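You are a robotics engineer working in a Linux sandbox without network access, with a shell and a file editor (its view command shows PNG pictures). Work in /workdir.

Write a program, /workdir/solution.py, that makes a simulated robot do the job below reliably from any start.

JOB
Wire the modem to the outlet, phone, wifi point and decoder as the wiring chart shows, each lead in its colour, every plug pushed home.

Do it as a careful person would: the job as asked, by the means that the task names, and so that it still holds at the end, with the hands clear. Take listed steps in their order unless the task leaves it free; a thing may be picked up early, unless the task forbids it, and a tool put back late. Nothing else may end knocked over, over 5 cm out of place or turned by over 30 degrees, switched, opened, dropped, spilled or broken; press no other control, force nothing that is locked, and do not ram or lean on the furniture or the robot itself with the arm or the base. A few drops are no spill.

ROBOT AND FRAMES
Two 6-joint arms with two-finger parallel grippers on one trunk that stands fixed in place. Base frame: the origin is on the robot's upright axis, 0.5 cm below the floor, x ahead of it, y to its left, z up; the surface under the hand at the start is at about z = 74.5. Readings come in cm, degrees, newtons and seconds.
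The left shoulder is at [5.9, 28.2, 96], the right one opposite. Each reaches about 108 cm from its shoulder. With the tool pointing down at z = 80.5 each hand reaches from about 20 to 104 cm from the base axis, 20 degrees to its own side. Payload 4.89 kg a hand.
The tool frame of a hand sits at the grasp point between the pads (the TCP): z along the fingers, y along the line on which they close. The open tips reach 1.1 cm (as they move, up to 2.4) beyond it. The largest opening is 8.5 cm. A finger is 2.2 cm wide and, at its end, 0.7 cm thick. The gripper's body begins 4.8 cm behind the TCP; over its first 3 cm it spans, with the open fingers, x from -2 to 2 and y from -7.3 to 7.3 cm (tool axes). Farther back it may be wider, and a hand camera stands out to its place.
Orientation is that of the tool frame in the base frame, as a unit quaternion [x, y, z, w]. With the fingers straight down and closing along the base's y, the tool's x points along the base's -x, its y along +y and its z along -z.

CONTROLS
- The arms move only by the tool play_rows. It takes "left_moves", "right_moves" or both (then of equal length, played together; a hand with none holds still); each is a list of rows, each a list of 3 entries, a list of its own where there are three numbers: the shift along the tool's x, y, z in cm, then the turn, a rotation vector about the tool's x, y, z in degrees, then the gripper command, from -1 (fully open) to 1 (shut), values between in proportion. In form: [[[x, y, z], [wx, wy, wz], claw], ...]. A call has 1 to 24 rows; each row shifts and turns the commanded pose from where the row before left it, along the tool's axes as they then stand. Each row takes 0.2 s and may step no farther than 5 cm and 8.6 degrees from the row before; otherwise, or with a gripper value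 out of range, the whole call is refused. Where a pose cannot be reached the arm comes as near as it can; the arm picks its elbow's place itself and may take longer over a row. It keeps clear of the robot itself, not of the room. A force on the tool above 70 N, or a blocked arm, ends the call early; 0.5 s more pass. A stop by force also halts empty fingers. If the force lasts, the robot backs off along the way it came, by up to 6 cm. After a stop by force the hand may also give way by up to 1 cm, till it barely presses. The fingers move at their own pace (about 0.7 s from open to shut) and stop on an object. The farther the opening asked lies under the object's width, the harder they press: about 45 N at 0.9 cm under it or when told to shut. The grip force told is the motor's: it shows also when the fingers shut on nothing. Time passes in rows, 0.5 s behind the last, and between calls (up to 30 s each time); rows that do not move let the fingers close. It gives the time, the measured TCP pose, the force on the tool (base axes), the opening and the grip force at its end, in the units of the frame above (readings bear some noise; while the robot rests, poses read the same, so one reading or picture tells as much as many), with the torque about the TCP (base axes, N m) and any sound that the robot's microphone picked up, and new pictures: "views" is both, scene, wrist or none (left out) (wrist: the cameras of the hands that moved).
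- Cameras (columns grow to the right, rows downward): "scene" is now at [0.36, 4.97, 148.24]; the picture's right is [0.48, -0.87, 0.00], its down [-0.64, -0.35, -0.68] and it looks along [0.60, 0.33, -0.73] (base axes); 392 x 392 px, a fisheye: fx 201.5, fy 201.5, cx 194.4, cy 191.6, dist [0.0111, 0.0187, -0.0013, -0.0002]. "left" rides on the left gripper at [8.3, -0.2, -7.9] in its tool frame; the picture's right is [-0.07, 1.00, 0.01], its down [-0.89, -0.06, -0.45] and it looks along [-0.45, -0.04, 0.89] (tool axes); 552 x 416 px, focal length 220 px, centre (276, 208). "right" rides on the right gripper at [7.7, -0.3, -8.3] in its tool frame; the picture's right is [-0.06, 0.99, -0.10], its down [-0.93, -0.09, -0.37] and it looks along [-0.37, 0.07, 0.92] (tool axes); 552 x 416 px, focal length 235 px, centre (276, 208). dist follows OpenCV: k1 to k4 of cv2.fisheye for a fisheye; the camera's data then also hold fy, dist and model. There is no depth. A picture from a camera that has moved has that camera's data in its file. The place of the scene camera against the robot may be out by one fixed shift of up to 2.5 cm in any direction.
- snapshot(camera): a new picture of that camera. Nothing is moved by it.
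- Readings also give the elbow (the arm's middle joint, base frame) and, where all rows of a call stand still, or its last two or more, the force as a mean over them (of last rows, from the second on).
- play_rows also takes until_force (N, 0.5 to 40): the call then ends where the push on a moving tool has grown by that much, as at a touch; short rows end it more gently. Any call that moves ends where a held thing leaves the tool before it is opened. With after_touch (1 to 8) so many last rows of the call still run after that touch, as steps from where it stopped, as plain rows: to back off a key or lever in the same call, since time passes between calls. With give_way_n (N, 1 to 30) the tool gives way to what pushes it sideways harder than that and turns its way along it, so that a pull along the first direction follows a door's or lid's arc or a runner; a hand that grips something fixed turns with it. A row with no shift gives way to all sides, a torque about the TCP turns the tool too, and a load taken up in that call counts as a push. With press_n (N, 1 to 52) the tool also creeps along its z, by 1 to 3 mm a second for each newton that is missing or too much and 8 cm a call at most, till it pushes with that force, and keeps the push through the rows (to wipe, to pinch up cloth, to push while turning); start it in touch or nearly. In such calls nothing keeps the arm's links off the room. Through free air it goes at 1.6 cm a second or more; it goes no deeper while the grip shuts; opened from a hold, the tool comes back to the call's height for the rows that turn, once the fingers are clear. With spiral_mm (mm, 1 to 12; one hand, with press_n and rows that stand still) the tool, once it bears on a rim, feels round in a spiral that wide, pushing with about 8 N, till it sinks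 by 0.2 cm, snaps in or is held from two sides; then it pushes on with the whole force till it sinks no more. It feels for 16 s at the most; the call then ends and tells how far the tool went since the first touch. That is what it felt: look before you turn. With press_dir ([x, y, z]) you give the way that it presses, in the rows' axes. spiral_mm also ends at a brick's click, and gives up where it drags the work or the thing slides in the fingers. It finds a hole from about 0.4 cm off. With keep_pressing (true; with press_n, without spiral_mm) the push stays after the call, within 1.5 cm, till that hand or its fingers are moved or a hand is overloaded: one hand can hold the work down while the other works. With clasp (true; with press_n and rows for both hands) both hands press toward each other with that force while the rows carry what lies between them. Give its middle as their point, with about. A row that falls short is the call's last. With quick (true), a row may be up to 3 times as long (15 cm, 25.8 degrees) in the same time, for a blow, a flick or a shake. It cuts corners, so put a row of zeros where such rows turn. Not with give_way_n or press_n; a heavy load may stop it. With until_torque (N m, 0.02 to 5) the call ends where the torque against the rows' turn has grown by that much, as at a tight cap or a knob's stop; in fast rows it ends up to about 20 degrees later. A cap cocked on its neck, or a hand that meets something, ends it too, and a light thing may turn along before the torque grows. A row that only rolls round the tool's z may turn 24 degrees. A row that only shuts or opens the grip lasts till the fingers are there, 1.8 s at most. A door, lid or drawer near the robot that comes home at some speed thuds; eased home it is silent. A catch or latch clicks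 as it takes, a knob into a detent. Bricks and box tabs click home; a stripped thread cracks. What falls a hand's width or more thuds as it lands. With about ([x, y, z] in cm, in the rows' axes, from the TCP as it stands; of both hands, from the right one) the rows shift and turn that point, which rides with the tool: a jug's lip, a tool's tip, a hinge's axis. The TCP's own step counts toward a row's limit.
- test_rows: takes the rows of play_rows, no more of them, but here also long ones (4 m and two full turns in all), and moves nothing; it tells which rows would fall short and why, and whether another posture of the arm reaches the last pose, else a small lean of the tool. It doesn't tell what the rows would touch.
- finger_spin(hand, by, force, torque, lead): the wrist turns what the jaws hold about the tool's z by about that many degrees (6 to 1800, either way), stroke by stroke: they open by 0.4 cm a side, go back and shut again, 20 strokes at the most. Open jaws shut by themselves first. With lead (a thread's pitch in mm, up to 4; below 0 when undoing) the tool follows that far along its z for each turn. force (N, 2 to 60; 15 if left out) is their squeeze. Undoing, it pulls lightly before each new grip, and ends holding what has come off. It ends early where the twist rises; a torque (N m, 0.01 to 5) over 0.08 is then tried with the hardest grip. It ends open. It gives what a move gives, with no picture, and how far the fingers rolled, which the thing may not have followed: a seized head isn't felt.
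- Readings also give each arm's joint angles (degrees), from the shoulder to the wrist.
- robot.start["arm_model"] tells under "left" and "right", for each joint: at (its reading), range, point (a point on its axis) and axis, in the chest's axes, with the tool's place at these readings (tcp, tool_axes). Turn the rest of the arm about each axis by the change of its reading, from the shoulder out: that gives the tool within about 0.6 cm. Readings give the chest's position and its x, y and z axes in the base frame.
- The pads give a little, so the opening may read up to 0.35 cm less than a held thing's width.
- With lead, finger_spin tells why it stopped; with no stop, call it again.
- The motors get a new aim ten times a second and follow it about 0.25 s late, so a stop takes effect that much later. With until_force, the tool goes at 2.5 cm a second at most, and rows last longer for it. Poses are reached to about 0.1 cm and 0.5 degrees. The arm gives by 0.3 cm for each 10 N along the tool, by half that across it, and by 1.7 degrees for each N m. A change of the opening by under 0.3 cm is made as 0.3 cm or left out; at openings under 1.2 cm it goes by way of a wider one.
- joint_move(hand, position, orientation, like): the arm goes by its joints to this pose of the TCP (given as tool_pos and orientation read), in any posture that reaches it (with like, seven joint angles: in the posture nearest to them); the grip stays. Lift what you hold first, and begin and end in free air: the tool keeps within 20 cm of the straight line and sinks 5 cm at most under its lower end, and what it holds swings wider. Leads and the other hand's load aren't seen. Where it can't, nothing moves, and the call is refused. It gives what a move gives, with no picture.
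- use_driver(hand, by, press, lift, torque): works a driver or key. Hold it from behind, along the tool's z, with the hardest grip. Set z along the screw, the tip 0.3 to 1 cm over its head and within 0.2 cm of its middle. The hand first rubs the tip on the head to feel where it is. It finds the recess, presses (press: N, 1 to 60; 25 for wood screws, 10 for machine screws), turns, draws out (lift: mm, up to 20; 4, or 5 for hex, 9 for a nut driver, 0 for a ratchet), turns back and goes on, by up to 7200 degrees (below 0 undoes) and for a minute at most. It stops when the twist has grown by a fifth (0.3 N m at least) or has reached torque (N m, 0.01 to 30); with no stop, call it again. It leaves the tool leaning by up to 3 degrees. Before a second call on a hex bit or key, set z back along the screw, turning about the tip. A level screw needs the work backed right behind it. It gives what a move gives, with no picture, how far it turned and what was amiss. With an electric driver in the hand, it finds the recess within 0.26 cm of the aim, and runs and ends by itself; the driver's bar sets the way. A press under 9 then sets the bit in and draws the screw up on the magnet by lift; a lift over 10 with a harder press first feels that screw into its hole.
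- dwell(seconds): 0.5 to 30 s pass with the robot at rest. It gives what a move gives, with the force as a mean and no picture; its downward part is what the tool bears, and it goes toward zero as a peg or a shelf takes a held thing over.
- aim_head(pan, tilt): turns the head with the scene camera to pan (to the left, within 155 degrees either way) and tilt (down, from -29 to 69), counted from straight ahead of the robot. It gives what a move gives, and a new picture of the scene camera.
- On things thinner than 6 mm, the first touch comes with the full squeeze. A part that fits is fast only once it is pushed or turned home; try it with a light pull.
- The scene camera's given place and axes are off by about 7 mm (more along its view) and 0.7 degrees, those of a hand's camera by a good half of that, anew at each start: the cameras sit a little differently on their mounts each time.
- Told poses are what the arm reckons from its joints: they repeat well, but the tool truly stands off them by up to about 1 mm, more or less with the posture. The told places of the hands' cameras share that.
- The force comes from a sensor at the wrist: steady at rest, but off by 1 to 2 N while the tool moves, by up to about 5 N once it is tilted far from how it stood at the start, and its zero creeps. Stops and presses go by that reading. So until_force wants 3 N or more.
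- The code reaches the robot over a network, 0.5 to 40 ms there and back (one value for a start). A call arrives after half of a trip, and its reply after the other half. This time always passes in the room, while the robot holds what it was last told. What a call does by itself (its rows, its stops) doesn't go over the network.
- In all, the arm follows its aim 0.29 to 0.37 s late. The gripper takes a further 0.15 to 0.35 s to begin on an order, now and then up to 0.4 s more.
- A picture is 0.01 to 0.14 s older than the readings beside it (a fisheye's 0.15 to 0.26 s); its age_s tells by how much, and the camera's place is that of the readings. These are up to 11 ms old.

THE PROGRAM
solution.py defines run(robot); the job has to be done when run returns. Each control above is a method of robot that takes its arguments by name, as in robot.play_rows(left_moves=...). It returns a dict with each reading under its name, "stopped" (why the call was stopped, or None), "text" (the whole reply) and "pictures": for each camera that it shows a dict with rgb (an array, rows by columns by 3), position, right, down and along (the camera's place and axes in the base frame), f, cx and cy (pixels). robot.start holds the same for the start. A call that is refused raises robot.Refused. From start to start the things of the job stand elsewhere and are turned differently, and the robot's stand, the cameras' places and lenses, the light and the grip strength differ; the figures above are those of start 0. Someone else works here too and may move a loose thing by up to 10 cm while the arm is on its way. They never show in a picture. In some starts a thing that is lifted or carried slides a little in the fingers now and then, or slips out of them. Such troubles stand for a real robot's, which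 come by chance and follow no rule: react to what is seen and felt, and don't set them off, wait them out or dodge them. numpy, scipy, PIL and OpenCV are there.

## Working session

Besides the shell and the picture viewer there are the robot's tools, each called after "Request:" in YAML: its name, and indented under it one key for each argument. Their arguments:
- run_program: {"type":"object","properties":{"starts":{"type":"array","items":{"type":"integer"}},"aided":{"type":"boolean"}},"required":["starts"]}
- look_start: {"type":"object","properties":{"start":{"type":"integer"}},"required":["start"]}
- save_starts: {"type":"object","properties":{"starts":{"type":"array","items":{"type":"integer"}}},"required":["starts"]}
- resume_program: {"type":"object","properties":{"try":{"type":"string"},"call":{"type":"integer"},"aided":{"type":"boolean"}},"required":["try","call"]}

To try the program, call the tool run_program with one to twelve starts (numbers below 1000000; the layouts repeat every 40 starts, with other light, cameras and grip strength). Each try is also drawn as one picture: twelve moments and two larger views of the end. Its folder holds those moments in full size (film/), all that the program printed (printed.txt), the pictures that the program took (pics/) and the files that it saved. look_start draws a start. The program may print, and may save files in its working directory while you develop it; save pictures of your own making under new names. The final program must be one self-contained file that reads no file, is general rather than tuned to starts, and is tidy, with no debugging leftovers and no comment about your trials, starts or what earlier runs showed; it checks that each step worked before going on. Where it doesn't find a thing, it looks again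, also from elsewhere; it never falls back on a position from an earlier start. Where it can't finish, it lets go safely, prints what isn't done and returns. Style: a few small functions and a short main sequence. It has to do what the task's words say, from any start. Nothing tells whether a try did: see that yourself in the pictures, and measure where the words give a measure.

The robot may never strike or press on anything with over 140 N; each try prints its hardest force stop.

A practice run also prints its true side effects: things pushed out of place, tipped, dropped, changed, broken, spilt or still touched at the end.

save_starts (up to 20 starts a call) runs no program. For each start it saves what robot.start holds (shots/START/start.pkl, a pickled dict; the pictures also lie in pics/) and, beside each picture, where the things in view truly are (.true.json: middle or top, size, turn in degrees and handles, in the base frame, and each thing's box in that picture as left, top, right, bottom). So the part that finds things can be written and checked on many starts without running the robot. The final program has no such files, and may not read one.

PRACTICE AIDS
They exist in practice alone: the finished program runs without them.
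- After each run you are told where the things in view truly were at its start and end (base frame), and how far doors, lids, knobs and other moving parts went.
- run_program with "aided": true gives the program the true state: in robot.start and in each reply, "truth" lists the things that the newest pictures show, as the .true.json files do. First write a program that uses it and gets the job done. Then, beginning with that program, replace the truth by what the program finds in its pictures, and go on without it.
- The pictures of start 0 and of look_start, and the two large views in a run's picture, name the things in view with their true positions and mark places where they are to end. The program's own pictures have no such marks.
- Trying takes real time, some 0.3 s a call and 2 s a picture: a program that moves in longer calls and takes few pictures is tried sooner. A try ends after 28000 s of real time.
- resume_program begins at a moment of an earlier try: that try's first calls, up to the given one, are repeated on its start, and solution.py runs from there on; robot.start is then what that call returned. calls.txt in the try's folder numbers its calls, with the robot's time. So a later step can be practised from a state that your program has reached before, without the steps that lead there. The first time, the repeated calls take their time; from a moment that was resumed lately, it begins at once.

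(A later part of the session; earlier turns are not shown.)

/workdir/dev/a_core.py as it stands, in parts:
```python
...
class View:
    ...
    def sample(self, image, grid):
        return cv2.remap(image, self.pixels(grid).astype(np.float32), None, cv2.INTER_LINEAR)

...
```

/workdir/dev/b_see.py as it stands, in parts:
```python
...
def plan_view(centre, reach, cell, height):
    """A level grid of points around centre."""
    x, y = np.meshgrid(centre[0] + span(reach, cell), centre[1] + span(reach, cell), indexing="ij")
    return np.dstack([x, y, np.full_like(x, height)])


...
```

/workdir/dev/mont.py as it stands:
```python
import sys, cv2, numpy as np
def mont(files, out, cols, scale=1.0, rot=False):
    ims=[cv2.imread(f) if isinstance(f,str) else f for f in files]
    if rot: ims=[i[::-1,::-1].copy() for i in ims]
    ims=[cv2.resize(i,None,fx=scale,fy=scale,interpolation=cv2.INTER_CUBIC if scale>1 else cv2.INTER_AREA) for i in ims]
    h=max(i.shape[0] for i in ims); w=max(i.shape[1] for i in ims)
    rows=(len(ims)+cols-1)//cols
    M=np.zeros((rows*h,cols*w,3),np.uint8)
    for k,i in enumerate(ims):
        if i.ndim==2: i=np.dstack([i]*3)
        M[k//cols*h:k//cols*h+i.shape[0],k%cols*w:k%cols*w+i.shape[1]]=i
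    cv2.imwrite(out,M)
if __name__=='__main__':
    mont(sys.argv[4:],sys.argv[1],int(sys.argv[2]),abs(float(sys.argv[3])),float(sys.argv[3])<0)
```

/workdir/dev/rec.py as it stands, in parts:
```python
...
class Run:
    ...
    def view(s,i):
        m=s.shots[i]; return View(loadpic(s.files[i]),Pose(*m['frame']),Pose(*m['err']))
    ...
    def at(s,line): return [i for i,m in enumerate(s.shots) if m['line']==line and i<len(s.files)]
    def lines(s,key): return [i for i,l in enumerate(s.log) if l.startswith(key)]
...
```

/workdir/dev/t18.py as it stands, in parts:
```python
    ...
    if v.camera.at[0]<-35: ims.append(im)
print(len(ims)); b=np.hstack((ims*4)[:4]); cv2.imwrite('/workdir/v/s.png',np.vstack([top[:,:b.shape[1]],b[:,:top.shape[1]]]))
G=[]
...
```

Request:
run_program:
  starts: [0,1,4,5,6,8,9,10,14,21,23,27]
  aided: true

```text
start 0: the program ran to its end; ended at 888 s after 389 calls; force stops 0; side effects: none; picture: runs/012_start0/film.png
truly, at the start (base frame, cm): grey lead middle [82.0, -4.8, 75.0]; grey plug middle [77.8, 9.4, 75.3], turned 22.0 degrees; grey plug middle [76.4, 7.3, 75.2], turned 46.0 degrees; green lead middle [66.6, 33.1, 74.9]; green plug middle [60.1, 19.9, 75.2], turned 162.0 degrees; green plug middle [64.3, 18.6, 75.2], turned 161.0 degrees; blue lead middle [55.5, -8.5, 74.9]; blue plug middle [60.8, 5.1, 75.2], turned -28.0 degrees; blue plug middle [64.8, 3.1, 75.2], turned -26.0 degrees; yellow lead middle [70.5, 26.3, 74.9]; yellow plug middle [63.9, 12.9, 75.2], turned 168.0 degrees; yellow plug middle [71.0, 11.6, 75.2], turned -173.0 degrees
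truly, at the end (base frame, cm): grey lead middle [68.6, 25.9, 76.3]; grey plug middle [78.4, 42.1, 78.1], turned -79.0 degrees; green lead middle [69.0, 16.5, 76.1]; green plug middle [80.8, 28.4, 78.1], turned -79.0 degrees; blue lead middle [79.3, -13.4, 76.6]; blue plug middle [91.0, -28.7, 78.1], turned -81.0 degrees; yellow lead middle [73.1, -7.6, 76.4]; yellow plug middle [88.4, -13.9, 78.1], turned -80.0 degrees
missing - truly - tries 14

start 1: the program ran to its end; ended at 689 s after 303 calls; force stops 0; side effects: none; picture: runs/012_start1/film.png
truly, at the start (base frame, cm): grey lead middle [74.9, -15.4, 73.5]; grey plug middle [74.3, 0.7, 73.8], turned -7.0 degrees; grey plug middle [83.3, -4.0, 73.8], turned -16.0 degrees; green lead middle [64.7, 23.5, 73.5]; green plug middle [67.8, 9.2, 73.8], turned -159.0 degrees; green plug middle [71.9, 10.8, 73.8], turned -159.0 degrees; blue lead middle [65.8, -3.8, 73.5]; blue plug middle [57.4, 8.2, 73.8], turned 27.0 degrees; blue plug middle [61.3, 10.2, 73.8], turned 27.0 degrees; yellow lead middle [64.6, 40.2, 73.5]; yellow plug middle [68.3, 25.3, 73.8], turned -160.0 degrees; yellow plug middle [76.3, 30.9, 73.8], turned -140.0 degrees
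truly, at the end (base frame, cm): grey lead middle [70.2, 31.5, 75.3]; grey plug middle [75.5, 47.7, 76.6], turned -78.0 degrees; grey plug middle [81.3, 18.8, 76.6], turned -80.0 degrees; green lead middle [66.6, 23.2, 74.9]; green plug middle [82.1, 14.9, 76.6], turned -79.0 degrees; green plug middle [78.3, 34.0, 76.6], turned -79.0 degrees; blue lead middle [75.1, -8.1, 74.8]; blue plug middle [82.8, 11.0, 76.6], turned -78.0 degrees; blue plug middle [89.4, -22.9, 76.6], turned -80.0 degrees; yellow lead middle [71.3, -3.0, 74.8]; yellow plug middle [83.6, 7.0, 76.6], turned -79.0 degrees
missing - truly - tries 9

start 4: the program ran to its end; ended at 860 s after 378 calls; force stops 0; side effects: none; picture: runs/012_start4/film.png
truly, at the start (base frame, cm): grey lead middle [70.6, -10.1, 75.2]; grey plug middle [62.5, 1.3, 75.5], turned 28.0 degrees; grey plug middle [69.0, 3.4, 75.5], turned 85.0 degrees; green lead middle [51.7, 37.8, 75.1]; green plug middle [50.4, 24.0, 75.5], turned -166.0 degrees; green plug middle [58.3, 23.4, 75.5], turned -158.0 degrees; blue lead middle [63.3, -1.9, 75.1]; blue plug middle [61.1, 12.5, 75.5], turned 3.0 degrees; blue plug middle [64.8, 12.3, 75.5], turned 20.0 degrees; yellow lead middle [66.2, 40.8, 75.1]; yellow plug middle [58.8, 29.1, 75.5], turned 141.0 degrees; yellow plug middle [65.7, 25.2, 75.5], turned 161.0 degrees
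truly, at the end (base frame, cm): grey lead middle [58.7, 35.1, 76.5]; grey plug middle [69.6, 50.5, 78.3], turned -83.0 degrees; grey plug middle [72.4, 21.3, 78.2], turned -85.0 degrees; green lead middle [60.2, 26.8, 76.9]; green plug middle [71.0, 36.6, 78.3], turned -84.0 degrees; green plug middle [72.8, 17.2, 78.3], turned -85.0 degrees; blue lead middle [65.8, -4.9, 77.1]; blue plug middle [76.3, -21.1, 78.3], turned -85.0 degrees; blue plug middle [73.2, 13.2, 78.2], turned -84.0 degrees; yellow lead middle [60.5, -1.1, 76.5]; yellow plug middle [75.0, -6.2, 78.3], turned -85.0 degrees; yellow plug middle [73.5, 9.2, 78.2], turned -85.0 degrees
missing - truly - tries 13

start 5: the program ran to its end; ended at 888 s after 400 calls; force stops 0; side effects: none; picture: runs/012_start5/film.png
truly, at the start (base frame, cm): grey lead middle [62.2, -33.3, 73.8]; grey plug middle [64.1, -19.6, 73.9], turned -18.0 degrees; grey plug middle [72.7, -22.0, 74.0], turned -68.0 degrees; green lead middle [48.8, 7.0, 73.5]; green plug middle [47.8, -6.1, 73.8], turned -157.0 degrees; green plug middle [51.1, -8.2, 73.8], turned -174.0 degrees; blue lead middle [58.7, -39.5, 73.5]; blue plug middle [56.5, -23.4, 73.8], turned 4.0 degrees; blue plug middle [69.0, -28.4, 73.9], turned -29.0 degrees; yellow lead middle [67.3, -2.1, 73.7]; yellow plug middle [61.9, -16.9, 73.9], turned 151.0 degrees; yellow plug middle [60.9, -11.2, 73.8], turned 120.0 degrees
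truly, at the end (base frame, cm): grey lead middle [65.6, 0.7, 74.9]; grey plug middle [79.9, 15.5, 76.6], turned -97.0 degrees; green lead middle [64.3, -6.0, 75.0]; green plug middle [77.9, 1.6, 76.6], turned -97.0 degrees; blue lead middle [60.7, -36.5, 74.6]; blue plug middle [74.4, -21.6, 76.6], turned -98.0 degrees; blue plug middle [68.9, -55.6, 76.6], turned -101.0 degrees; yellow lead middle [60.8, -32.2, 75.0]; yellow plug middle [71.4, -40.8, 76.6], turned -99.0 degrees; yellow plug middle [73.7, -25.6, 76.6], turned -99.0 degrees
missing - truly - tries 15

start 6: the program ran to its end; ended at 2489 s after 1405 calls; force stops 0; side effects: none; picture: runs/012_start6/film.png
truly, at the start (base frame, cm): grey lead middle [76.1, -33.7, 73.8]; grey plug middle [75.3, -19.5, 74.2], turned 7.0 degrees; grey plug middle [78.0, -19.1, 74.2], turned -3.0 degrees; green lead middle [58.7, 12.2, 73.8]; green plug middle [55.8, -3.0, 74.2], turned 175.0 degrees; green plug middle [62.4, -1.5, 74.2], turned -179.0 degrees; blue lead middle [70.2, -14.1, 73.8]; blue plug middle [69.5, -1.0, 74.2], turned 26.0 degrees; blue plug middle [79.8, -2.9, 74.2], turned 3.0 degrees; yellow lead middle [62.4, 28.5, 73.9]; yellow plug middle [60.6, 13.6, 74.2], turned -173.0 degrees; yellow plug middle [68.7, 14.9, 74.2], turned -175.0 degrees
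truly, at the end (base frame, cm): grey lead middle [70.1, 20.8, 76.4]; grey plug middle [77.2, 35.6, 76.9], turned -86.0 degrees; grey plug middle [79.0, 6.2, 76.9], turned -88.0 degrees; green lead middle [66.4, 11.3, 75.4]; green plug middle [78.1, 21.7, 76.9], turned -86.0 degrees; green plug middle [79.3, 2.2, 76.9], turned -87.0 degrees; blue lead middle [68.7, -33.4, 75.0]; blue plug middle [80.3, -35.6, 78.4], turned -36.0 degrees; yellow lead middle [67.3, -16.5, 76.7]; yellow plug middle [80.6, -21.2, 76.9], turned 93.0 degrees
missing {'LAN 1'} truly {'LAN 1': None} tries 43

start 8: the program ran to its end; ended at 1711 s after 789 calls; force stops 0; side effects: none; picture: runs/012_start8/film.png
truly, at the start (base frame, cm): grey lead middle [72.4, -29.2, 76.7]; grey plug middle [68.8, -15.4, 73.9], turned -1.0 degrees; grey plug middle [72.4, -18.1, 73.9], turned 17.0 degrees; green lead middle [56.6, 5.7, 73.5]; green plug middle [45.2, -5.5, 73.9], turned 141.0 degrees; green plug middle [56.4, -9.1, 73.9], turned 154.0 degrees; blue lead middle [59.4, -43.2, 73.5]; blue plug middle [56.7, -28.6, 73.9], turned 7.0 degrees; blue plug middle [59.8, -28.9, 73.9], turned 1.0 degrees; yellow lead middle [64.3, 21.5, 73.5]; yellow plug middle [68.3, 8.4, 73.9], turned -149.0 degrees; yellow plug middle [70.8, 7.6, 73.9], turned -159.0 degrees
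truly, at the end (base frame, cm): grey lead middle [55.8, 6.8, 74.4]; grey plug middle [74.5, -3.3, 76.8], turned 85.0 degrees; grey plug middle [55.1, 28.3, 74.2], turned -176.0 degrees; green lead middle [61.3, 3.0, 75.1]; green plug middle [74.1, -7.4, 76.8], turned -95.0 degrees; green plug middle [75.8, 12.0, 76.8], turned -94.0 degrees; blue lead middle [61.2, -27.8, 74.8]; blue plug middle [71.0, -45.8, 76.8], turned -96.0 degrees; yellow lead middle [60.7, -22.8, 75.3]; yellow plug middle [72.2, -30.9, 76.8], turned -94.0 degrees
missing {'outlet'} truly {'outlet': None} tries 37

start 9: the program ran to its end; ended at 1096 s after 525 calls; force stops 0; side effects: none; picture: runs/012_start9/film.png
truly, at the start (base frame, cm): grey lead middle [69.3, -20.0, 74.2]; grey plug middle [64.5, -6.1, 74.6], turned 29.0 degrees; grey plug middle [67.6, -5.9, 74.6], turned 11.0 degrees; green lead middle [48.7, 27.8, 74.4]; green plug middle [56.5, 19.6, 74.6], turned -105.0 degrees; green plug middle [58.0, 15.5, 74.7], turned -127.0 degrees; blue lead middle [61.6, -29.1, 74.2]; blue plug middle [57.1, -14.2, 74.6], turned 28.0 degrees; yellow lead middle [71.1, 13.6, 74.2]; yellow plug middle [71.1, -0.9, 74.6], turned -171.0 degrees; yellow plug middle [72.8, -0.5, 74.6], turned -164.0 degrees
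truly, at the end (base frame, cm): grey lead middle [68.5, 18.7, 75.5]; grey plug middle [82.2, 32.3, 77.3], turned -95.0 degrees; grey plug middle [79.4, 2.9, 77.3], turned -97.0 degrees; green lead middle [68.2, 10.7, 75.5]; green plug middle [80.9, 18.3, 77.3], turned -95.0 degrees; green plug middle [79.0, -1.1, 77.2], turned -96.0 degrees; blue lead middle [65.8, -21.1, 75.4]; blue plug middle [75.1, -39.3, 77.3], turned -96.0 degrees; yellow lead middle [64.9, -19.2, 78.2]; yellow plug middle [76.7, -24.4, 77.2], turned 84.0 degrees
missing - truly {'wifi point': None} tries 19

start 10: the program ran to its end; ended at 885 s after 406 calls; force stops 0; side effects: none; picture: runs/012_start10/film.png
truly, at the start (base frame, cm): grey lead middle [72.0, -19.1, 74.9]; grey plug middle [68.9, -4.9, 75.3], turned -13.0 degrees; grey plug middle [78.0, -4.8, 75.3], turned -22.0 degrees; green lead middle [66.1, 24.8, 75.1]; green plug middle [59.6, 11.7, 75.3], turned 163.0 degrees; green plug middle [63.7, 10.3, 75.3], turned 163.0 degrees; blue lead middle [63.5, -28.0, 74.9]; blue plug middle [61.5, -14.2, 75.3], turned 0.0 degrees; blue plug middle [63.3, -13.0, 75.3], turned 4.0 degrees; yellow lead middle [73.2, 30.1, 75.1]; yellow plug middle [73.5, 18.5, 75.5], turned 174.0 degrees; yellow plug middle [76.1, 14.8, 75.3], turned -173.0 degrees
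truly, at the end (base frame, cm): grey lead middle [67.9, 17.7, 76.1]; grey plug middle [76.1, 35.1, 78.1], turned -75.0 degrees; grey plug middle [83.3, 6.7, 78.1], turned -77.0 degrees; green lead middle [69.9, 9.2, 76.4]; green plug middle [79.6, 21.5, 78.1], turned -75.0 degrees; blue lead middle [78.5, -20.8, 76.4]; blue plug middle [93.6, -34.7, 78.1], turned -77.0 degrees; yellow lead middle [77.4, -13.9, 76.8]; yellow plug middle [90.0, -20.2, 78.1], turned 104.0 degrees
missing - truly - tries 14

start 14: the program ran to its end; ended at 1056 s after 464 calls; force stops 0; side effects: none; picture: runs/012_start14/film.png
truly, at the start (base frame, cm): grey lead middle [75.0, -39.0, 74.2]; grey plug middle [71.9, -25.2, 74.5], turned -7.0 degrees; grey plug middle [81.4, -24.4, 74.5], turned -18.0 degrees; green lead middle [70.0, 3.2, 74.2]; green plug middle [69.5, -10.4, 74.5], turned -167.0 degrees; green plug middle [74.3, -11.5, 74.5], turned -172.0 degrees; blue lead middle [63.9, -40.1, 74.2]; blue plug middle [59.2, -26.7, 74.5], turned -2.0 degrees; blue plug middle [63.1, -25.3, 74.5], turned 20.0 degrees; yellow lead middle [74.4, 15.3, 74.2]; yellow plug middle [72.8, 0.7, 74.5], turned -178.0 degrees; yellow plug middle [77.2, 0.9, 74.5], turned -178.0 degrees
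truly, at the end (base frame, cm): grey lead middle [74.9, 3.8, 75.5]; grey plug middle [88.8, 19.9, 77.2], turned -96.0 degrees; green lead middle [72.2, -1.2, 75.3]; green plug middle [87.0, 6.0, 77.2], turned -96.0 degrees; blue lead middle [70.4, -32.7, 75.5]; blue plug middle [83.8, -17.2, 77.2], turned -97.0 degrees; blue plug middle [79.0, -51.3, 77.2], turned -100.0 degrees; yellow lead middle [77.6, -24.8, 75.2]; yellow plug middle [83.2, -21.2, 77.2], turned -98.0 degrees; yellow plug middle [81.1, -36.5, 77.2], turned -98.0 degrees
missing - truly - tries 19

start 21: the program ran to its end; ended at 970 s after 447 calls; force stops 0; side effects: none; picture: runs/012_start21/film.png
truly, at the start (base frame, cm): grey lead middle [67.6, 0.7, 74.5]; grey plug middle [72.7, 13.4, 74.4], turned -30.0 degrees; grey plug middle [74.7, 13.9, 74.4], turned -21.0 degrees; green lead middle [49.5, 38.6, 74.0]; green plug middle [51.9, 24.1, 74.4], turned -162.0 degrees; green plug middle [58.6, 26.5, 74.4], turned -143.0 degrees; blue lead middle [75.1, -4.7, 74.0]; blue plug middle [62.8, 3.5, 74.4], turned 48.0 degrees; blue plug middle [65.8, 6.7, 74.4], turned 48.0 degrees; yellow lead middle [59.2, 45.9, 74.0]; yellow plug middle [63.1, 31.6, 74.4], turned -153.0 degrees; yellow plug middle [69.7, 35.1, 74.4], turned -141.0 degrees
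truly, at the end (base frame, cm): grey lead middle [60.7, 43.8, 75.8]; grey plug middle [69.5, 61.1, 77.2], turned -76.0 degrees; grey plug middle [76.6, 32.6, 77.2], turned -77.0 degrees; green lead middle [61.8, 35.2, 75.5]; green plug middle [77.6, 28.7, 77.3], turned -77.0 degrees; blue lead middle [72.2, 5.0, 75.4]; blue plug middle [78.6, 24.6, 77.2], turned -76.0 degrees; yellow lead middle [72.3, 14.5, 76.1]; yellow plug middle [83.3, 5.8, 77.2], turned 104.0 degrees; yellow plug middle [79.6, 20.7, 77.3], turned -76.0 degrees
missing - truly - tries 17

start 23: the program ran to its end; ended at 1859 s after 856 calls; force stops 0; side effects: none; picture: runs/012_start23/film.png
truly, at the start (base frame, cm): grey lead middle [73.0, 19.3, 75.2]; grey plug middle [63.9, 25.7, 75.2], turned 68.0 degrees; grey plug middle [62.5, 28.8, 75.5], turned 3.0 degrees; green lead middle [58.0, 46.1, 74.9]; green plug middle [56.1, 31.5, 75.2], turned 180.0 degrees; green plug middle [60.3, 31.7, 75.2], turned -177.0 degrees; blue lead middle [76.8, 7.5, 74.8]; blue plug middle [64.7, 16.0, 75.2], turned 46.0 degrees; blue plug middle [67.8, 19.1, 75.2], turned 46.0 degrees; yellow lead middle [67.4, 41.9, 74.9]; yellow plug middle [76.0, 30.0, 75.2], turned -137.0 degrees; yellow plug middle [79.2, 33.1, 75.2], turned -134.0 degrees
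truly, at the end (base frame, cm): grey lead middle [71.2, 44.3, 76.5]; grey plug middle [71.5, 47.4, 75.5], turned -140.0 degrees; green lead middle [67.1, 38.4, 76.1]; green plug middle [77.8, 51.2, 77.9], turned -74.0 degrees; blue lead middle [77.3, 8.8, 76.1]; yellow lead middle [73.7, 14.4, 76.5]; yellow plug middle [84.9, 24.6, 77.9], turned 105.0 degrees
missing {'outlet'} truly {'outlet': None} tries 41

start 27: the program ran to its end; ended at 2587 s after 1373 calls; force stops 0; side effects: none; picture: runs/012_start27/film.png
truly, at the start (base frame, cm): grey lead middle [74.3, -31.8, 75.1]; grey plug middle [76.7, -16.0, 75.5], turned -14.0 degrees; grey plug middle [83.5, -21.6, 75.5], turned -17.0 degrees; green lead middle [64.8, 1.9, 75.2]; green plug middle [62.1, -12.8, 75.5], turned 175.0 degrees; green plug middle [66.1, -12.0, 75.5], turned 173.0 degrees; blue lead middle [53.5, -34.4, 75.1]; blue plug middle [60.9, -21.0, 75.7], turned -8.0 degrees; blue plug middle [62.6, -25.3, 75.5], turned -17.0 degrees; yellow lead middle [79.1, 3.6, 75.1]; yellow plug middle [75.3, -10.6, 75.5], turned 178.0 degrees; yellow plug middle [78.0, -10.5, 75.5], turned 159.0 degrees
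truly, at the end (base frame, cm): grey lead middle [71.0, 11.1, 75.9]; grey plug middle [89.3, 19.4, 78.2], turned -98.0 degrees; grey plug middle [65.1, -9.8, 75.5], turned 156.0 degrees; green lead middle [72.4, -1.8, 76.4]; green plug middle [87.3, 5.5, 78.2], turned -98.0 degrees; blue lead middle [70.5, -32.5, 76.4]; blue plug middle [83.8, -17.7, 78.2], turned -98.0 degrees; blue plug middle [78.5, -51.8, 78.2], turned -99.0 degrees; yellow lead middle [70.0, -27.4, 76.9]; yellow plug middle [80.9, -37.0, 78.2], turned -98.0 degrees; yellow plug middle [83.2, -21.6, 78.2], turned -100.0 degrees
missing {'DSL', 'outlet'} truly {'DSL': None} tries 37
```

```bash
cd /workdir; python3 dev/show.py 012_start8 0 17 | cut -c1-260; echo;  python3 dev/show.py 012_start23 0 14 | cut -c1-260
```

```text
0 s3 aside l cord 0.02/0.02 #0 op0.41
1 s14 DSL r 0.83@-2.0,-8.7,0.7/112 cord 0.72/0.93 #1 op0.36 shift -8.7,-5.7,2.6/118,0,5
2 s1 DSL r 0.91@-7.5,-6.3,0.7/95(true -7.6,-6.3,0.9/-86) cov0.24 cord 0.67/0.73 #2 op0.36 shift -10.2,-0.5,2.6/106,0,5 !carry stopped -7.1,-9.9,7.1/99,0,5 F[0 0 0] op0.0  stopped in row 1 (right hand): the held thing left the tool
3 s1 DSL r 0.87@-7.1,-5.4,0.7/92(true -7.2,-5.3,0.9/-89) body 0.28/0.57 #3 op2.0
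4 s1 outlet l 1.07@-7.1,-5.4,1.2/93,-42,-1(true -7.0,-5.4,1.0/-88) body 0.34/0.90 #4 op1.36 shift -11.5,2.2,2.9/102,-16,4
5 s1 DSL r 0.71@-10.8,3.0,0.7/103(true -10.9,3.0,0.9/-79) cov0.31 body 0.42/0.69 #5 op2.0
6 s1 DSL r 0.89@-10.9,2.9,0.9/99,46,-6(true -10.9,3.0,0.9/-78) cov0.29 cord 1.13/1.18 #6 op0.69 shift -11.7,2.1,2.6/87,0,5
7 s1 outlet l 0.95@-13.2,5.2,1.1/107,-20,1(true -13.0,5.2,1.0/-73) body 0.11/0.40 #7 !blocked -12.8,4.1,3.7/107,0,15 F[0 0 2] op2.8  stopped in row 6 (left hand): the force on the tool changed by 
8 s1 DSL r 0.80@-10.8,2.9,0.7/108(true -10.8,3.0,0.9/-71) cov0.48 cord 1.28/1.34 #8 op0.36 shift -10.0,7.5,2.6/106,0,5
9 s1 DSL r 0.98@-11.2,11.9,0.7/103(true -11.2,12.0,0.9/-77) cov0.22 body 0.33/0.42 #9 op1.96
10 s1 DSL r 0.96@-11.0,11.9,0.7/102(true -11.1,12.0,0.9/-78) cov0.13 body 0.35/0.85 #10 op2.0
11 s2 phone r 1.19@-18.7,-1.1,0.7/-111 body 0.11/0.12 #11 op1.48 p:0.96 28:1.57 SNAP
12 s1 PHONE l 0.99@-27.7,4.6,0.7/-93 body 0.11/0.12 #12 op1.48 p:1.35 SNAP
13 s1 wifi point r 1.21@-13.8,-20.5,0.7/95 body 0.15/0.18 #13 op1.48 p:0.82 28:1.26 SNAP
14 s1 LAN 1 r 1.16@-15.4,-25.0,0.7/61 body 0.11/0.13 #14 op1.48 p:0.59 28:1.08 40:1.32 SNAP
15 s1 LAN 2 l 1.10@-42.8,1.9,0.7/-109 body 0.15/0.15 #15 op1.48 p:1.17 28:1.47 SNAP
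16 s1 decoder r 1.16@-47.5,-1.3,0.7/-167 body 0.11/0.11 #16 op1.48 p:0.72 28:1.37 SNAP

0 s5 aside l cord 0.14/0.16 #0 op0.37
1 s10 DSL l 0.90@-21.7,3.5,1.2/77,22,-11(true -21.6,3.4,1.1/76,0,-13) cov0.75 cord 0.74/0.78 #1 op0.41 shift -24.2,-19.0,2.6/-38,0,5
2 s1 DSL l 0.97@-25.7,-6.9,1.1/52,0,-1(true -25.7,-6.9,0.9/50,0,-5) cov0.33 cord 0.71/0.74 #2 op0.37 shift -27.2,-4.7,2.6/122,0,5
3 s1 DSL l 0.95@-26.9,1.6,0.7/61(true -27.0,1.6,0.9/60,0,-6) cov0.16 body 0.31/0.65 #3 !blocked -27.5,0.6,3.9/60,0,15 F[1 0 1] op2.1  stopped in row 5 (left hand): the force on the tool changed by a
4 s1 DSL l 1.01@-27.0,1.6,1.1/61,7,-4(true -27.0,1.6,0.8/60,0,-6) cov0.16 cord 0.97/1.03 #4 op0.37 shift -21.3,-4.6,2.6/106,0,5
5 s2 DSL l 0.98@-26.1,1.8,0.7/156(true -26.2,1.8,0.7/-24) cov0.44 cord 0.98/1.03 #5 op0.41 shift -27.7,9.9,2.6/114,0,5
6 s2 DSL l 1.05@-31.8,11.3,1.1/168,-7,-2(true -31.8,11.4,0.8/-12,0,-7) cord 1.04/1.19 #6 op1.44 shift -29.1,19.6,2.6/-46,0,5
7 s1 DSL l 0.87@-28.8,19.0,0.7/145(true -28.8,19.0,0.7/-34) cov0.15 body 0.26/0.45 #7 op1.44 HELD 0.6,0.0,-2.3/0,0,-15 true 0.5,0.1,-2.3/-180,0,15 p:0.75 28:1.35 SNAP
8 s2 outlet l 0.89@-38.4,11.5,0.7/176(true -38.4,11.5,0.7/-4) cov0.07 body 0.38/0.58 #8 op1.55 shift -18.9,35.1,3.0/109,-16,4
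9 s1 outlet l 0.89@-21.8,34.6,0.9/-138,-37,-3(true -21.8,34.6,1.0/41) cov0.81 cord 0.71/0.89 #9 op0.37 shift -10.8,34.3,2.6/-89,0,5
10 s1 outlet l 0.89@-22.5,31.6,0.9/-130,-38,-4(true -22.5,31.6,1.0/48) cov0.71 cord 0.89/0.92 #10 op0.33 shift -21.7,18.1,2.6/143,0,5
11 s1 phone l 1.11@-22.2,11.3,0.7/-135 body 0.26/0.29 #11 op1.44 p:0.72 28:1.19 SNAP
12 s1 PHONE l 1.09@-22.4,14.7,0.7/-96 body 0.11/0.14 #12 op1.44 p:0.68 28:1.33 SNAP
13 s2 wifi point l 1.17@-16.2,-0.3,0.7/107 body 0.11/0.12 #13 op1.44 shift -23.7,-26.1,2.7/-133,0,15
```

```bash
cd /workdir/dev && cat > plan.py <<'E'
"""plan views of the surveys before given tries: plan.py out run:t,t,t ..."""
from rec import *
ims=[]
for arg in sys.argv[2:]:
    name,ks=arg.split(':'); r=Run(name); T=r.lines('TRY'); S=r.lines('  survey')
    for k in map(int,ks.split(',')):
        ls=[l for l in S if (T[k-1] if k else 0)<l<T[k]][:6]
        g=plan_view([-20,0],41,.22,.5)[::-1,::-1][50:320]; acc=np.zeros((*g.shape[:2],3),np.uint8); best=np.full(g.shape[:2],1e9)
        I=[r.at(l)[-1] for l in ls]+r.at(T[k]+1)[:2]
        for i in I:
            v=r.view(i); im=v.sample(v.rgb,g); d=np.linalg.norm((g-v.camera.at-5*X)[...,:2],axis=-1)+1000*(im.max(-1)<25)+100*(v.camera.at[2]<26)
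            acc[d<best]=im[d<best]; best=np.minimum(best,d)
        acc=cv2.convertScaleAbs(acc[...,::-1].copy(),alpha=1.3); cv2.putText(acc,f'{name[9:]}:{k}',(3,262),0,.6,(255,255,255),2); ims.append(acc)
mont(ims,'/workdir/v/'+sys.argv[1],4)
E
python3 plan.py p1.png 012_start8:0,1,2,9 012_start23:0,1,2,9 012_start27:0,1,3,8 012_start6:0,1,10,16; cd ..;  python3 dev/show.py 012_start27 0 11 | cut -c1-200; python3 dev/show.py 012_start6 0 18 | cut -c1-200
```

```text
0 s3 aside l cord 0.02/0.02 #0 op0.41
1 s18 outlet r 0.89@-8.3,-1.5,0.7/84(true -8.3,-1.4,0.9/85) body 0.11/0.14 #1 op1.4 shift -15.3,16.9,2.7/100,0,15
2 s7 DSL r 0.23@7.1,-16.6,6.8/13,-1,-3(FALSE)
3 s8 outlet l 1.01@-15.3,17.9,0.7/88 body 0.11/0.15 #2 op1.4 p:1.08 28:1.3 SNAP
4 s6 DSL r 0.27@4.2,10.1,0.7/178(FALSE)
5 s11 DSL r 0.39@2.9,9.9,1.3/174,-10,49(FALSE)
6 s12 DSL l 0.35@-17.6,24.5,0.7/46(FALSE)
7 s15 DSL r 0.27@4.2,-9.8,0.7/-173(FALSE)
8 s9 DSL r 0.33@11.5,-70.0,0.7/-8(FALSE)
9 s6 DSL r 0.31@8.7,-69.3,0.7/-10(FALSE)
10 s10 DSL r 0.32@-4.5,-60.8,0.7/-17(FALSE)Traceback (most recent call last):
  File "/workdir/dev/show.py", line 12, in <module>
    P=re.findall(r'\w+:([\d.-]+)@(\S+?)(\(.*?\))',l); p=P[w[-1]=='True']; out[-1]+=f' {p[0]}@{r1(p[1])}{r1(p[2]) if p[2]!="(ok)" else ""}'
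                                                        ~^^^^^^^^^^^^^^^
IndexError: list index out of range
```

View /workdir/v/p1.png

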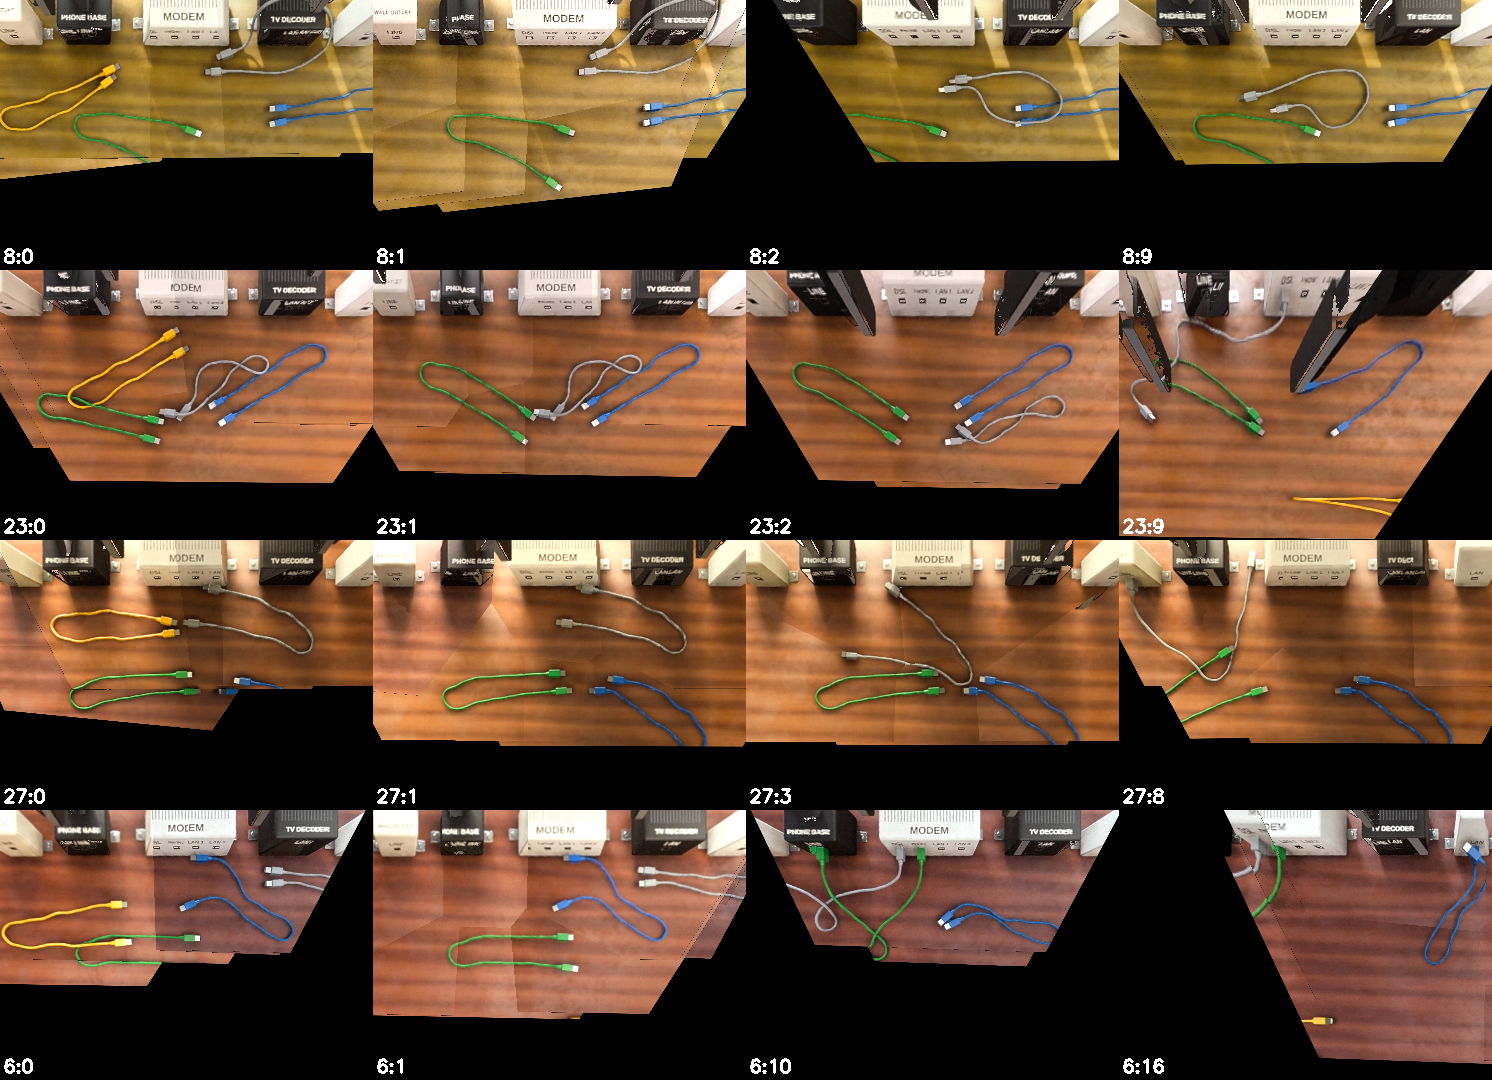

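```bash
cd /workdir && sed -i 's/P=re.findall(r.\\w+:(\[\\d.-\]+)@(\\S+?)(\\(.\*?\\)).,l)/P=re.findall(r"\\w+:([\\d.-]+)@([^ (]+)(\\(.*?\\))?",l)/' dev/show.py && for s in 0 4 5 9 10 14 21; do echo "== $s"; python3 dev/show.py 012_start$s | sed -E 's/\(true [^)]*\)//; s/ stopped in row.*//; s/ shift [^ ]+/ shift/; s/ sock [^@]*@[^ ]*//g' | grep -v -E "^[0-9]+ s[1-4] .*op1\.[45][0-9]? p:[0-9.]+( [0-9]+:[0-9.]+)* SNAP$" | cut -c1-170; done; grep -h -E "SHORT|hooked" runs/012_*/log.txt | cut -c1-200 | head
```

```text
== 0
0 s3 aside l cord 0.06/0.06 #0 op0.41
1 s7 DSL l 1.05@-7.3,3.3,0.7/102 cord 0.65/0.68 #1 op0.36 shift
4 s2 PHONE l 1.04@-20.8,19.8,0.7/-109 cord 0.65/0.68 #4 op0.41 shift
7 s5 wifi point r 0.95@-23.5,11.6,0.7/70 cov1.61 cord 0.58/0.59 #7 op0.41 shift
8 s1 wifi point r 0.96@-24.9,12.6,0.7/60 cov2.51 cord 0.67/0.68 #8 op0.36 shift
12 s1 decoder l 1.20@-44.5,-6.3,0.7/-145 body 0.11/0.11 #12 op1.48 shift
== 4
0 s3 aside l cord 0.18/0.18 #0 op0.43
1 s10 DSL r 0.96@-6.1,-11.4,0.7/169 cov0.34 body 0.45/0.54 #1 op1.44 p:0.53 28:1.11 SNAP
3 s1 phone l 0.95@-16.0,15.3,0.7/-86 cov0.22 cord 0.58/0.59 #3 op0.39 shift
5 s1 PHONE l 0.87@-19.1,13.5,0.7/-115 body 0.11/0.68 #5 op1.64 shift
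6 s4 PHONE l 0.88@-10.9,-9.7,0.7/-82 body 0.11/0.12 #6 op1.48 p:0.3 s:0.7 28:1.04 40:1.29 SNAP
7 s1 wifi point l 0.81@-5.8,2.4,0.7/57 cov1.50 cord 0.57/0.58 #7 op0.39 shift
8 s1 wifi point l 1.12@-12.3,4.9,0.7/63 cov0.57 cord 0.67/0.68 #8 op0.39 shift
== 5
0 s5 aside l cord 0.02/0.02 #0 op0.45
1 s9 DSL r 0.98@-2.5,-2.7,0.7/30 cov0.12 body 0.23/0.30 #1 op1.45 HELD 0.6,0.0,-2.3/0,0,-15 true 0.5,-0.1,-2.1/0,0,-9 p:0.76 28:1.26 40:1.49 SNAP
2 s1 outlet r 1.06@-10.2,7.7,0.7/67 body 0.11/0.14 #2 op1.45 shift
4 s1 phone r 1.18@-27.0,7.6,0.7/-83 cord 0.58/0.59 #4 op0.4 shift
6 s1 PHONE r 1.19@-25.4,9.6,0.7/-122 cov0.23 cord 0.62/0.63 #6 op0.35 shift
8 s1 wifi point r 1.18@-10.9,3.8,1.5/-49,-4,2 cov0.76 cord 0.65/0.66 #8 op0.45 shift
9 s1 wifi point r 1.14@-9.0,3.0,3.5/-3,49,35 cord 0.57/0.74 #9 op1.45 shift
11 s1 LAN 1 r 0.95@-13.2,7.5,1.1/93,-10,-4 cov2.67 cord 0.59/0.60 #11 op0.35 shift
== 9
0 s5 aside l cord 0.02/0.02 #0 op0.0
1 s1 aside l cord 0.02/0.03 #1 op0.43
2 s9 DSL r 1.09@-11.9,-4.0,0.7/107 body 0.15/0.21 #2 op1.39 p:0.62 28:1.09 40:1.46 SNAP
3 s1 outlet l 1.12@-19.5,13.9,0.7/98 body 0.11/0.15 #3 op1.39 p:0.7 28:1.25 SNAP
4 s1 PHONE l 0.97@-20.5,20.6,1.1/-9,-11,-3 cov0.14 cord 0.64/0.64 #4 op0.33 shift
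5 s1 phone l 0.86@-18.3,18.2,0.7/-10 cord 0.84/0.85 #5 op0.4 shift
6 s1 phone l 1.05@-11.5,22.8,0.7/23 body 0.11/0.11 #6 op1.39 p:1.07 28:1.25 SNAP
7 s1 PHONE l 1.01@-4.4,13.8,0.7/-13 body 0.11/0.12 #7 op1.39 !carry stopped -5.5,14.1,7.2/-13,0,15 F[ 1  0 -1] op0.0 
8 s1 PHONE l 1.01@-4.1,13.8,0.7/-14 body 0.11/0.60 #8 op1.39 p:0.59 28:1.16 SNAP
9 s1 wifi point r 1.20@-21.6,-13.3,0.7/123 body 0.11/0.11 #9 op1.39 p:0.66 28:1.24 SNAP
10 s1 LAN 1 r 1.22@-22.4,-23.5,0.7/81 body 0.11/0.11 #10 op1.39 p:0.37 28:0.94 40:1.25 SNAP
11 s8 LAN 2 l 1.08@-32.6,-6.2,0.7/-60 body 0.11/0.11 #11 op1.39 p:0.7 28:1.27 SNAP
12 s8 decoder r 0.39@-7.9,-5.0,0.7/176(FALSE)
13 s8 decoder r 0.40@-10.3,-3.9,0.7/168(FALSE)
14 s10 decoder r 0.38@-8.3,-5.0,0.7/174(FALSE)
15 s8 decoder l 1.11@-48.2,-5.7,0.7/-155 body 0.11/0.12 #12 op1.39 shift
16 s1 decoder r 1.22@-28.3,9.2,1.2/138,-50,5 cord 0.57/0.61 #13 op1.82
17 s1 decoder r 1.22@-28.3,9.1,1.1/137,-50,4 cord 0.78/0.80 #14 op0.36 shift
18 s4 decoder r 1.20@-29.3,-22.9,0.7/176 body 0.11/0.11 #15 op1.39 HELD 0.7,-0.0,-2.3/0,0,-15 true 0.6,0.1,-2.1/-179,0,18 p:0.61 28:1.11 40:1.36 SNAP
== 10
0 s4 aside l cord 0.79/0.79 #0 op0.4
3 s2 phone l 0.93@-18.6,18.2,0.7/-129 cov0.15 cord 0.58/0.60 #3 op0.4 shift
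4 s1 phone l 0.93@-19.7,19.6,0.7/-114 body 0.30/0.50 #4 op1.48 p:0.79 28:1. 40:1.24 52:1.6
6 s4 PHONE l 0.59@-0.7,15.0,1.5/-74,28,-28
7 s8 PHONE l 0.60@-0.7,14.9,1.5/-72,24,-26 cord 0.70/0.84 #6 op1.48 shift
9 s2 wifi point r 1.00@-25.2,-8.0,0.7/80 cord 0.61/0.63 #8 op0.44 shift
12 s1 LAN 2 l 1.05@-39.0,11.7,0.7/-83 body 0.11/0.11 #11 op1.48 HELD 0.6,0.0,-2.2/0,0,-15 true 0.7,0.0,-2.1/180,0,18 p:0.7 28:1.21 SNAP
13 s1 decoder r 1.15@-44.0,5.5,0.7/179 body 0.11/0.11 #12 op1.48 HELD 0.5,0.0,-2.2/0,0,-15 true 0.6,0.0,-2.2/-179,0,17 p:0.76 28:1.29 SNAP
== 14
0 s3 aside l cord 0.02/0.02 #0 op0.0
1 s1 aside l #1
2 s1 aside l cord 0.02/0.02 #2 op0.0
4 s1 outlet r 1.11@-14.6,11.2,0.7/73 cov0.36 cord 0.59/0.64 #4 op0.44 shift
6 s1 phone r 1.18@-11.2,2.5,0.7/-75 body 0.11/0.13 #6 op1.41 shift
7 s1 phone r 1.19@-15.5,-4.3,0.7/-89 body 0.11/0.14 #7 op1.41 shift
8 s2 phone r 1.05@-21.4,-1.9,0.7/-84 body 0.22/0.57 #8 op0.59 shift
9 s3 phone r 1.11@-12.2,-1.8,0.7/-60 cov0.16 cord 0.98/1.03 #9 op0.44 shift
14 s2 LAN 2 l 0.97@-10.2,15.9,0.7/-81 body 0.11/0.11 #14 op1.44 shift
16 s3 LAN 2 r 0.72@-17.5,15.4,0.7/146 cov0.31 body 0.42/0.56 #16 op1.44 !carry stopped -12.0,1.7,7.4/53,0,15 F[ 0  4 -1] op1.4 
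17 s4 LAN 2 r 0.77@-17.6,15.2,0.7/116 cord 0.68/0.70 #17 op0.37 shift
== 21
0 s4 aside l cord 0.02/0.02 #0 op0.36 !carry stopped -39.9,2.9,4.1/-140,0,5 F[0 0 4] op0.3 
1 s12 DSL l 0.87@-7.3,-11.6,0.7/55 cov0.47 cord 0.64/0.69 #1 op0.44 shift
2 s5 DSL l 0.76@-12.5,-5.7,0.7/69 cov0.20 cord 0.68/0.73 #2 op0.36 shift
9 s1 LAN 2 l 1.20@-41.1,-19.3,0.7/-80 body 0.11/0.11 #9 op1.36 shift
10 s2 LAN 2 l 1.28@-33.4,-17.1,1.0/-59,-22,1 body 0.11/0.11 #10 op1.84
11 s2 decoder l 1.27@-32.9,-16.9,1.0/-57,-24,-1 body 0.11/0.55 #11 op1.92
12 s4 decoder l 0.58@-39.6,-1.3,0.7/-96(FALSE)
13 s7 decoder l 1.26@-46.1,-21.4,0.7/-102 body 0.11/0.11 #12 op1.48 HELD 0.6,0.0,-2.3/0,0,-15 true 0.6,-0.1,-2.3/179,0,15 p:0.65 28:1.25 SNAP
14 s1 LAN 2 l 1.22@-19.4,-32.7,0.7/-91 body 0.11/0.11 #13 op1.36 shift
15 s2 LAN 2 l 0.55@-15.6,-5.5,0.7/56(FALSE)
  SHORT -8.74,5.00,12.55/-29,-0,50 -9.74,3.92,12.89/-26,-0,50 F[ 0 -1  0] op8.51  
  SHORT -5.89,-0.38,16.92/6,-1,21 -6.89,0.61,15.93/-2,-0,28 F[ 0 -1 -1] op8.51  
  SHORT -5.85,9.37,14.00/104,-0,4 -5.97,9.40,13.36/103,0,5 F[ 1  2 -1] op2.41  
```

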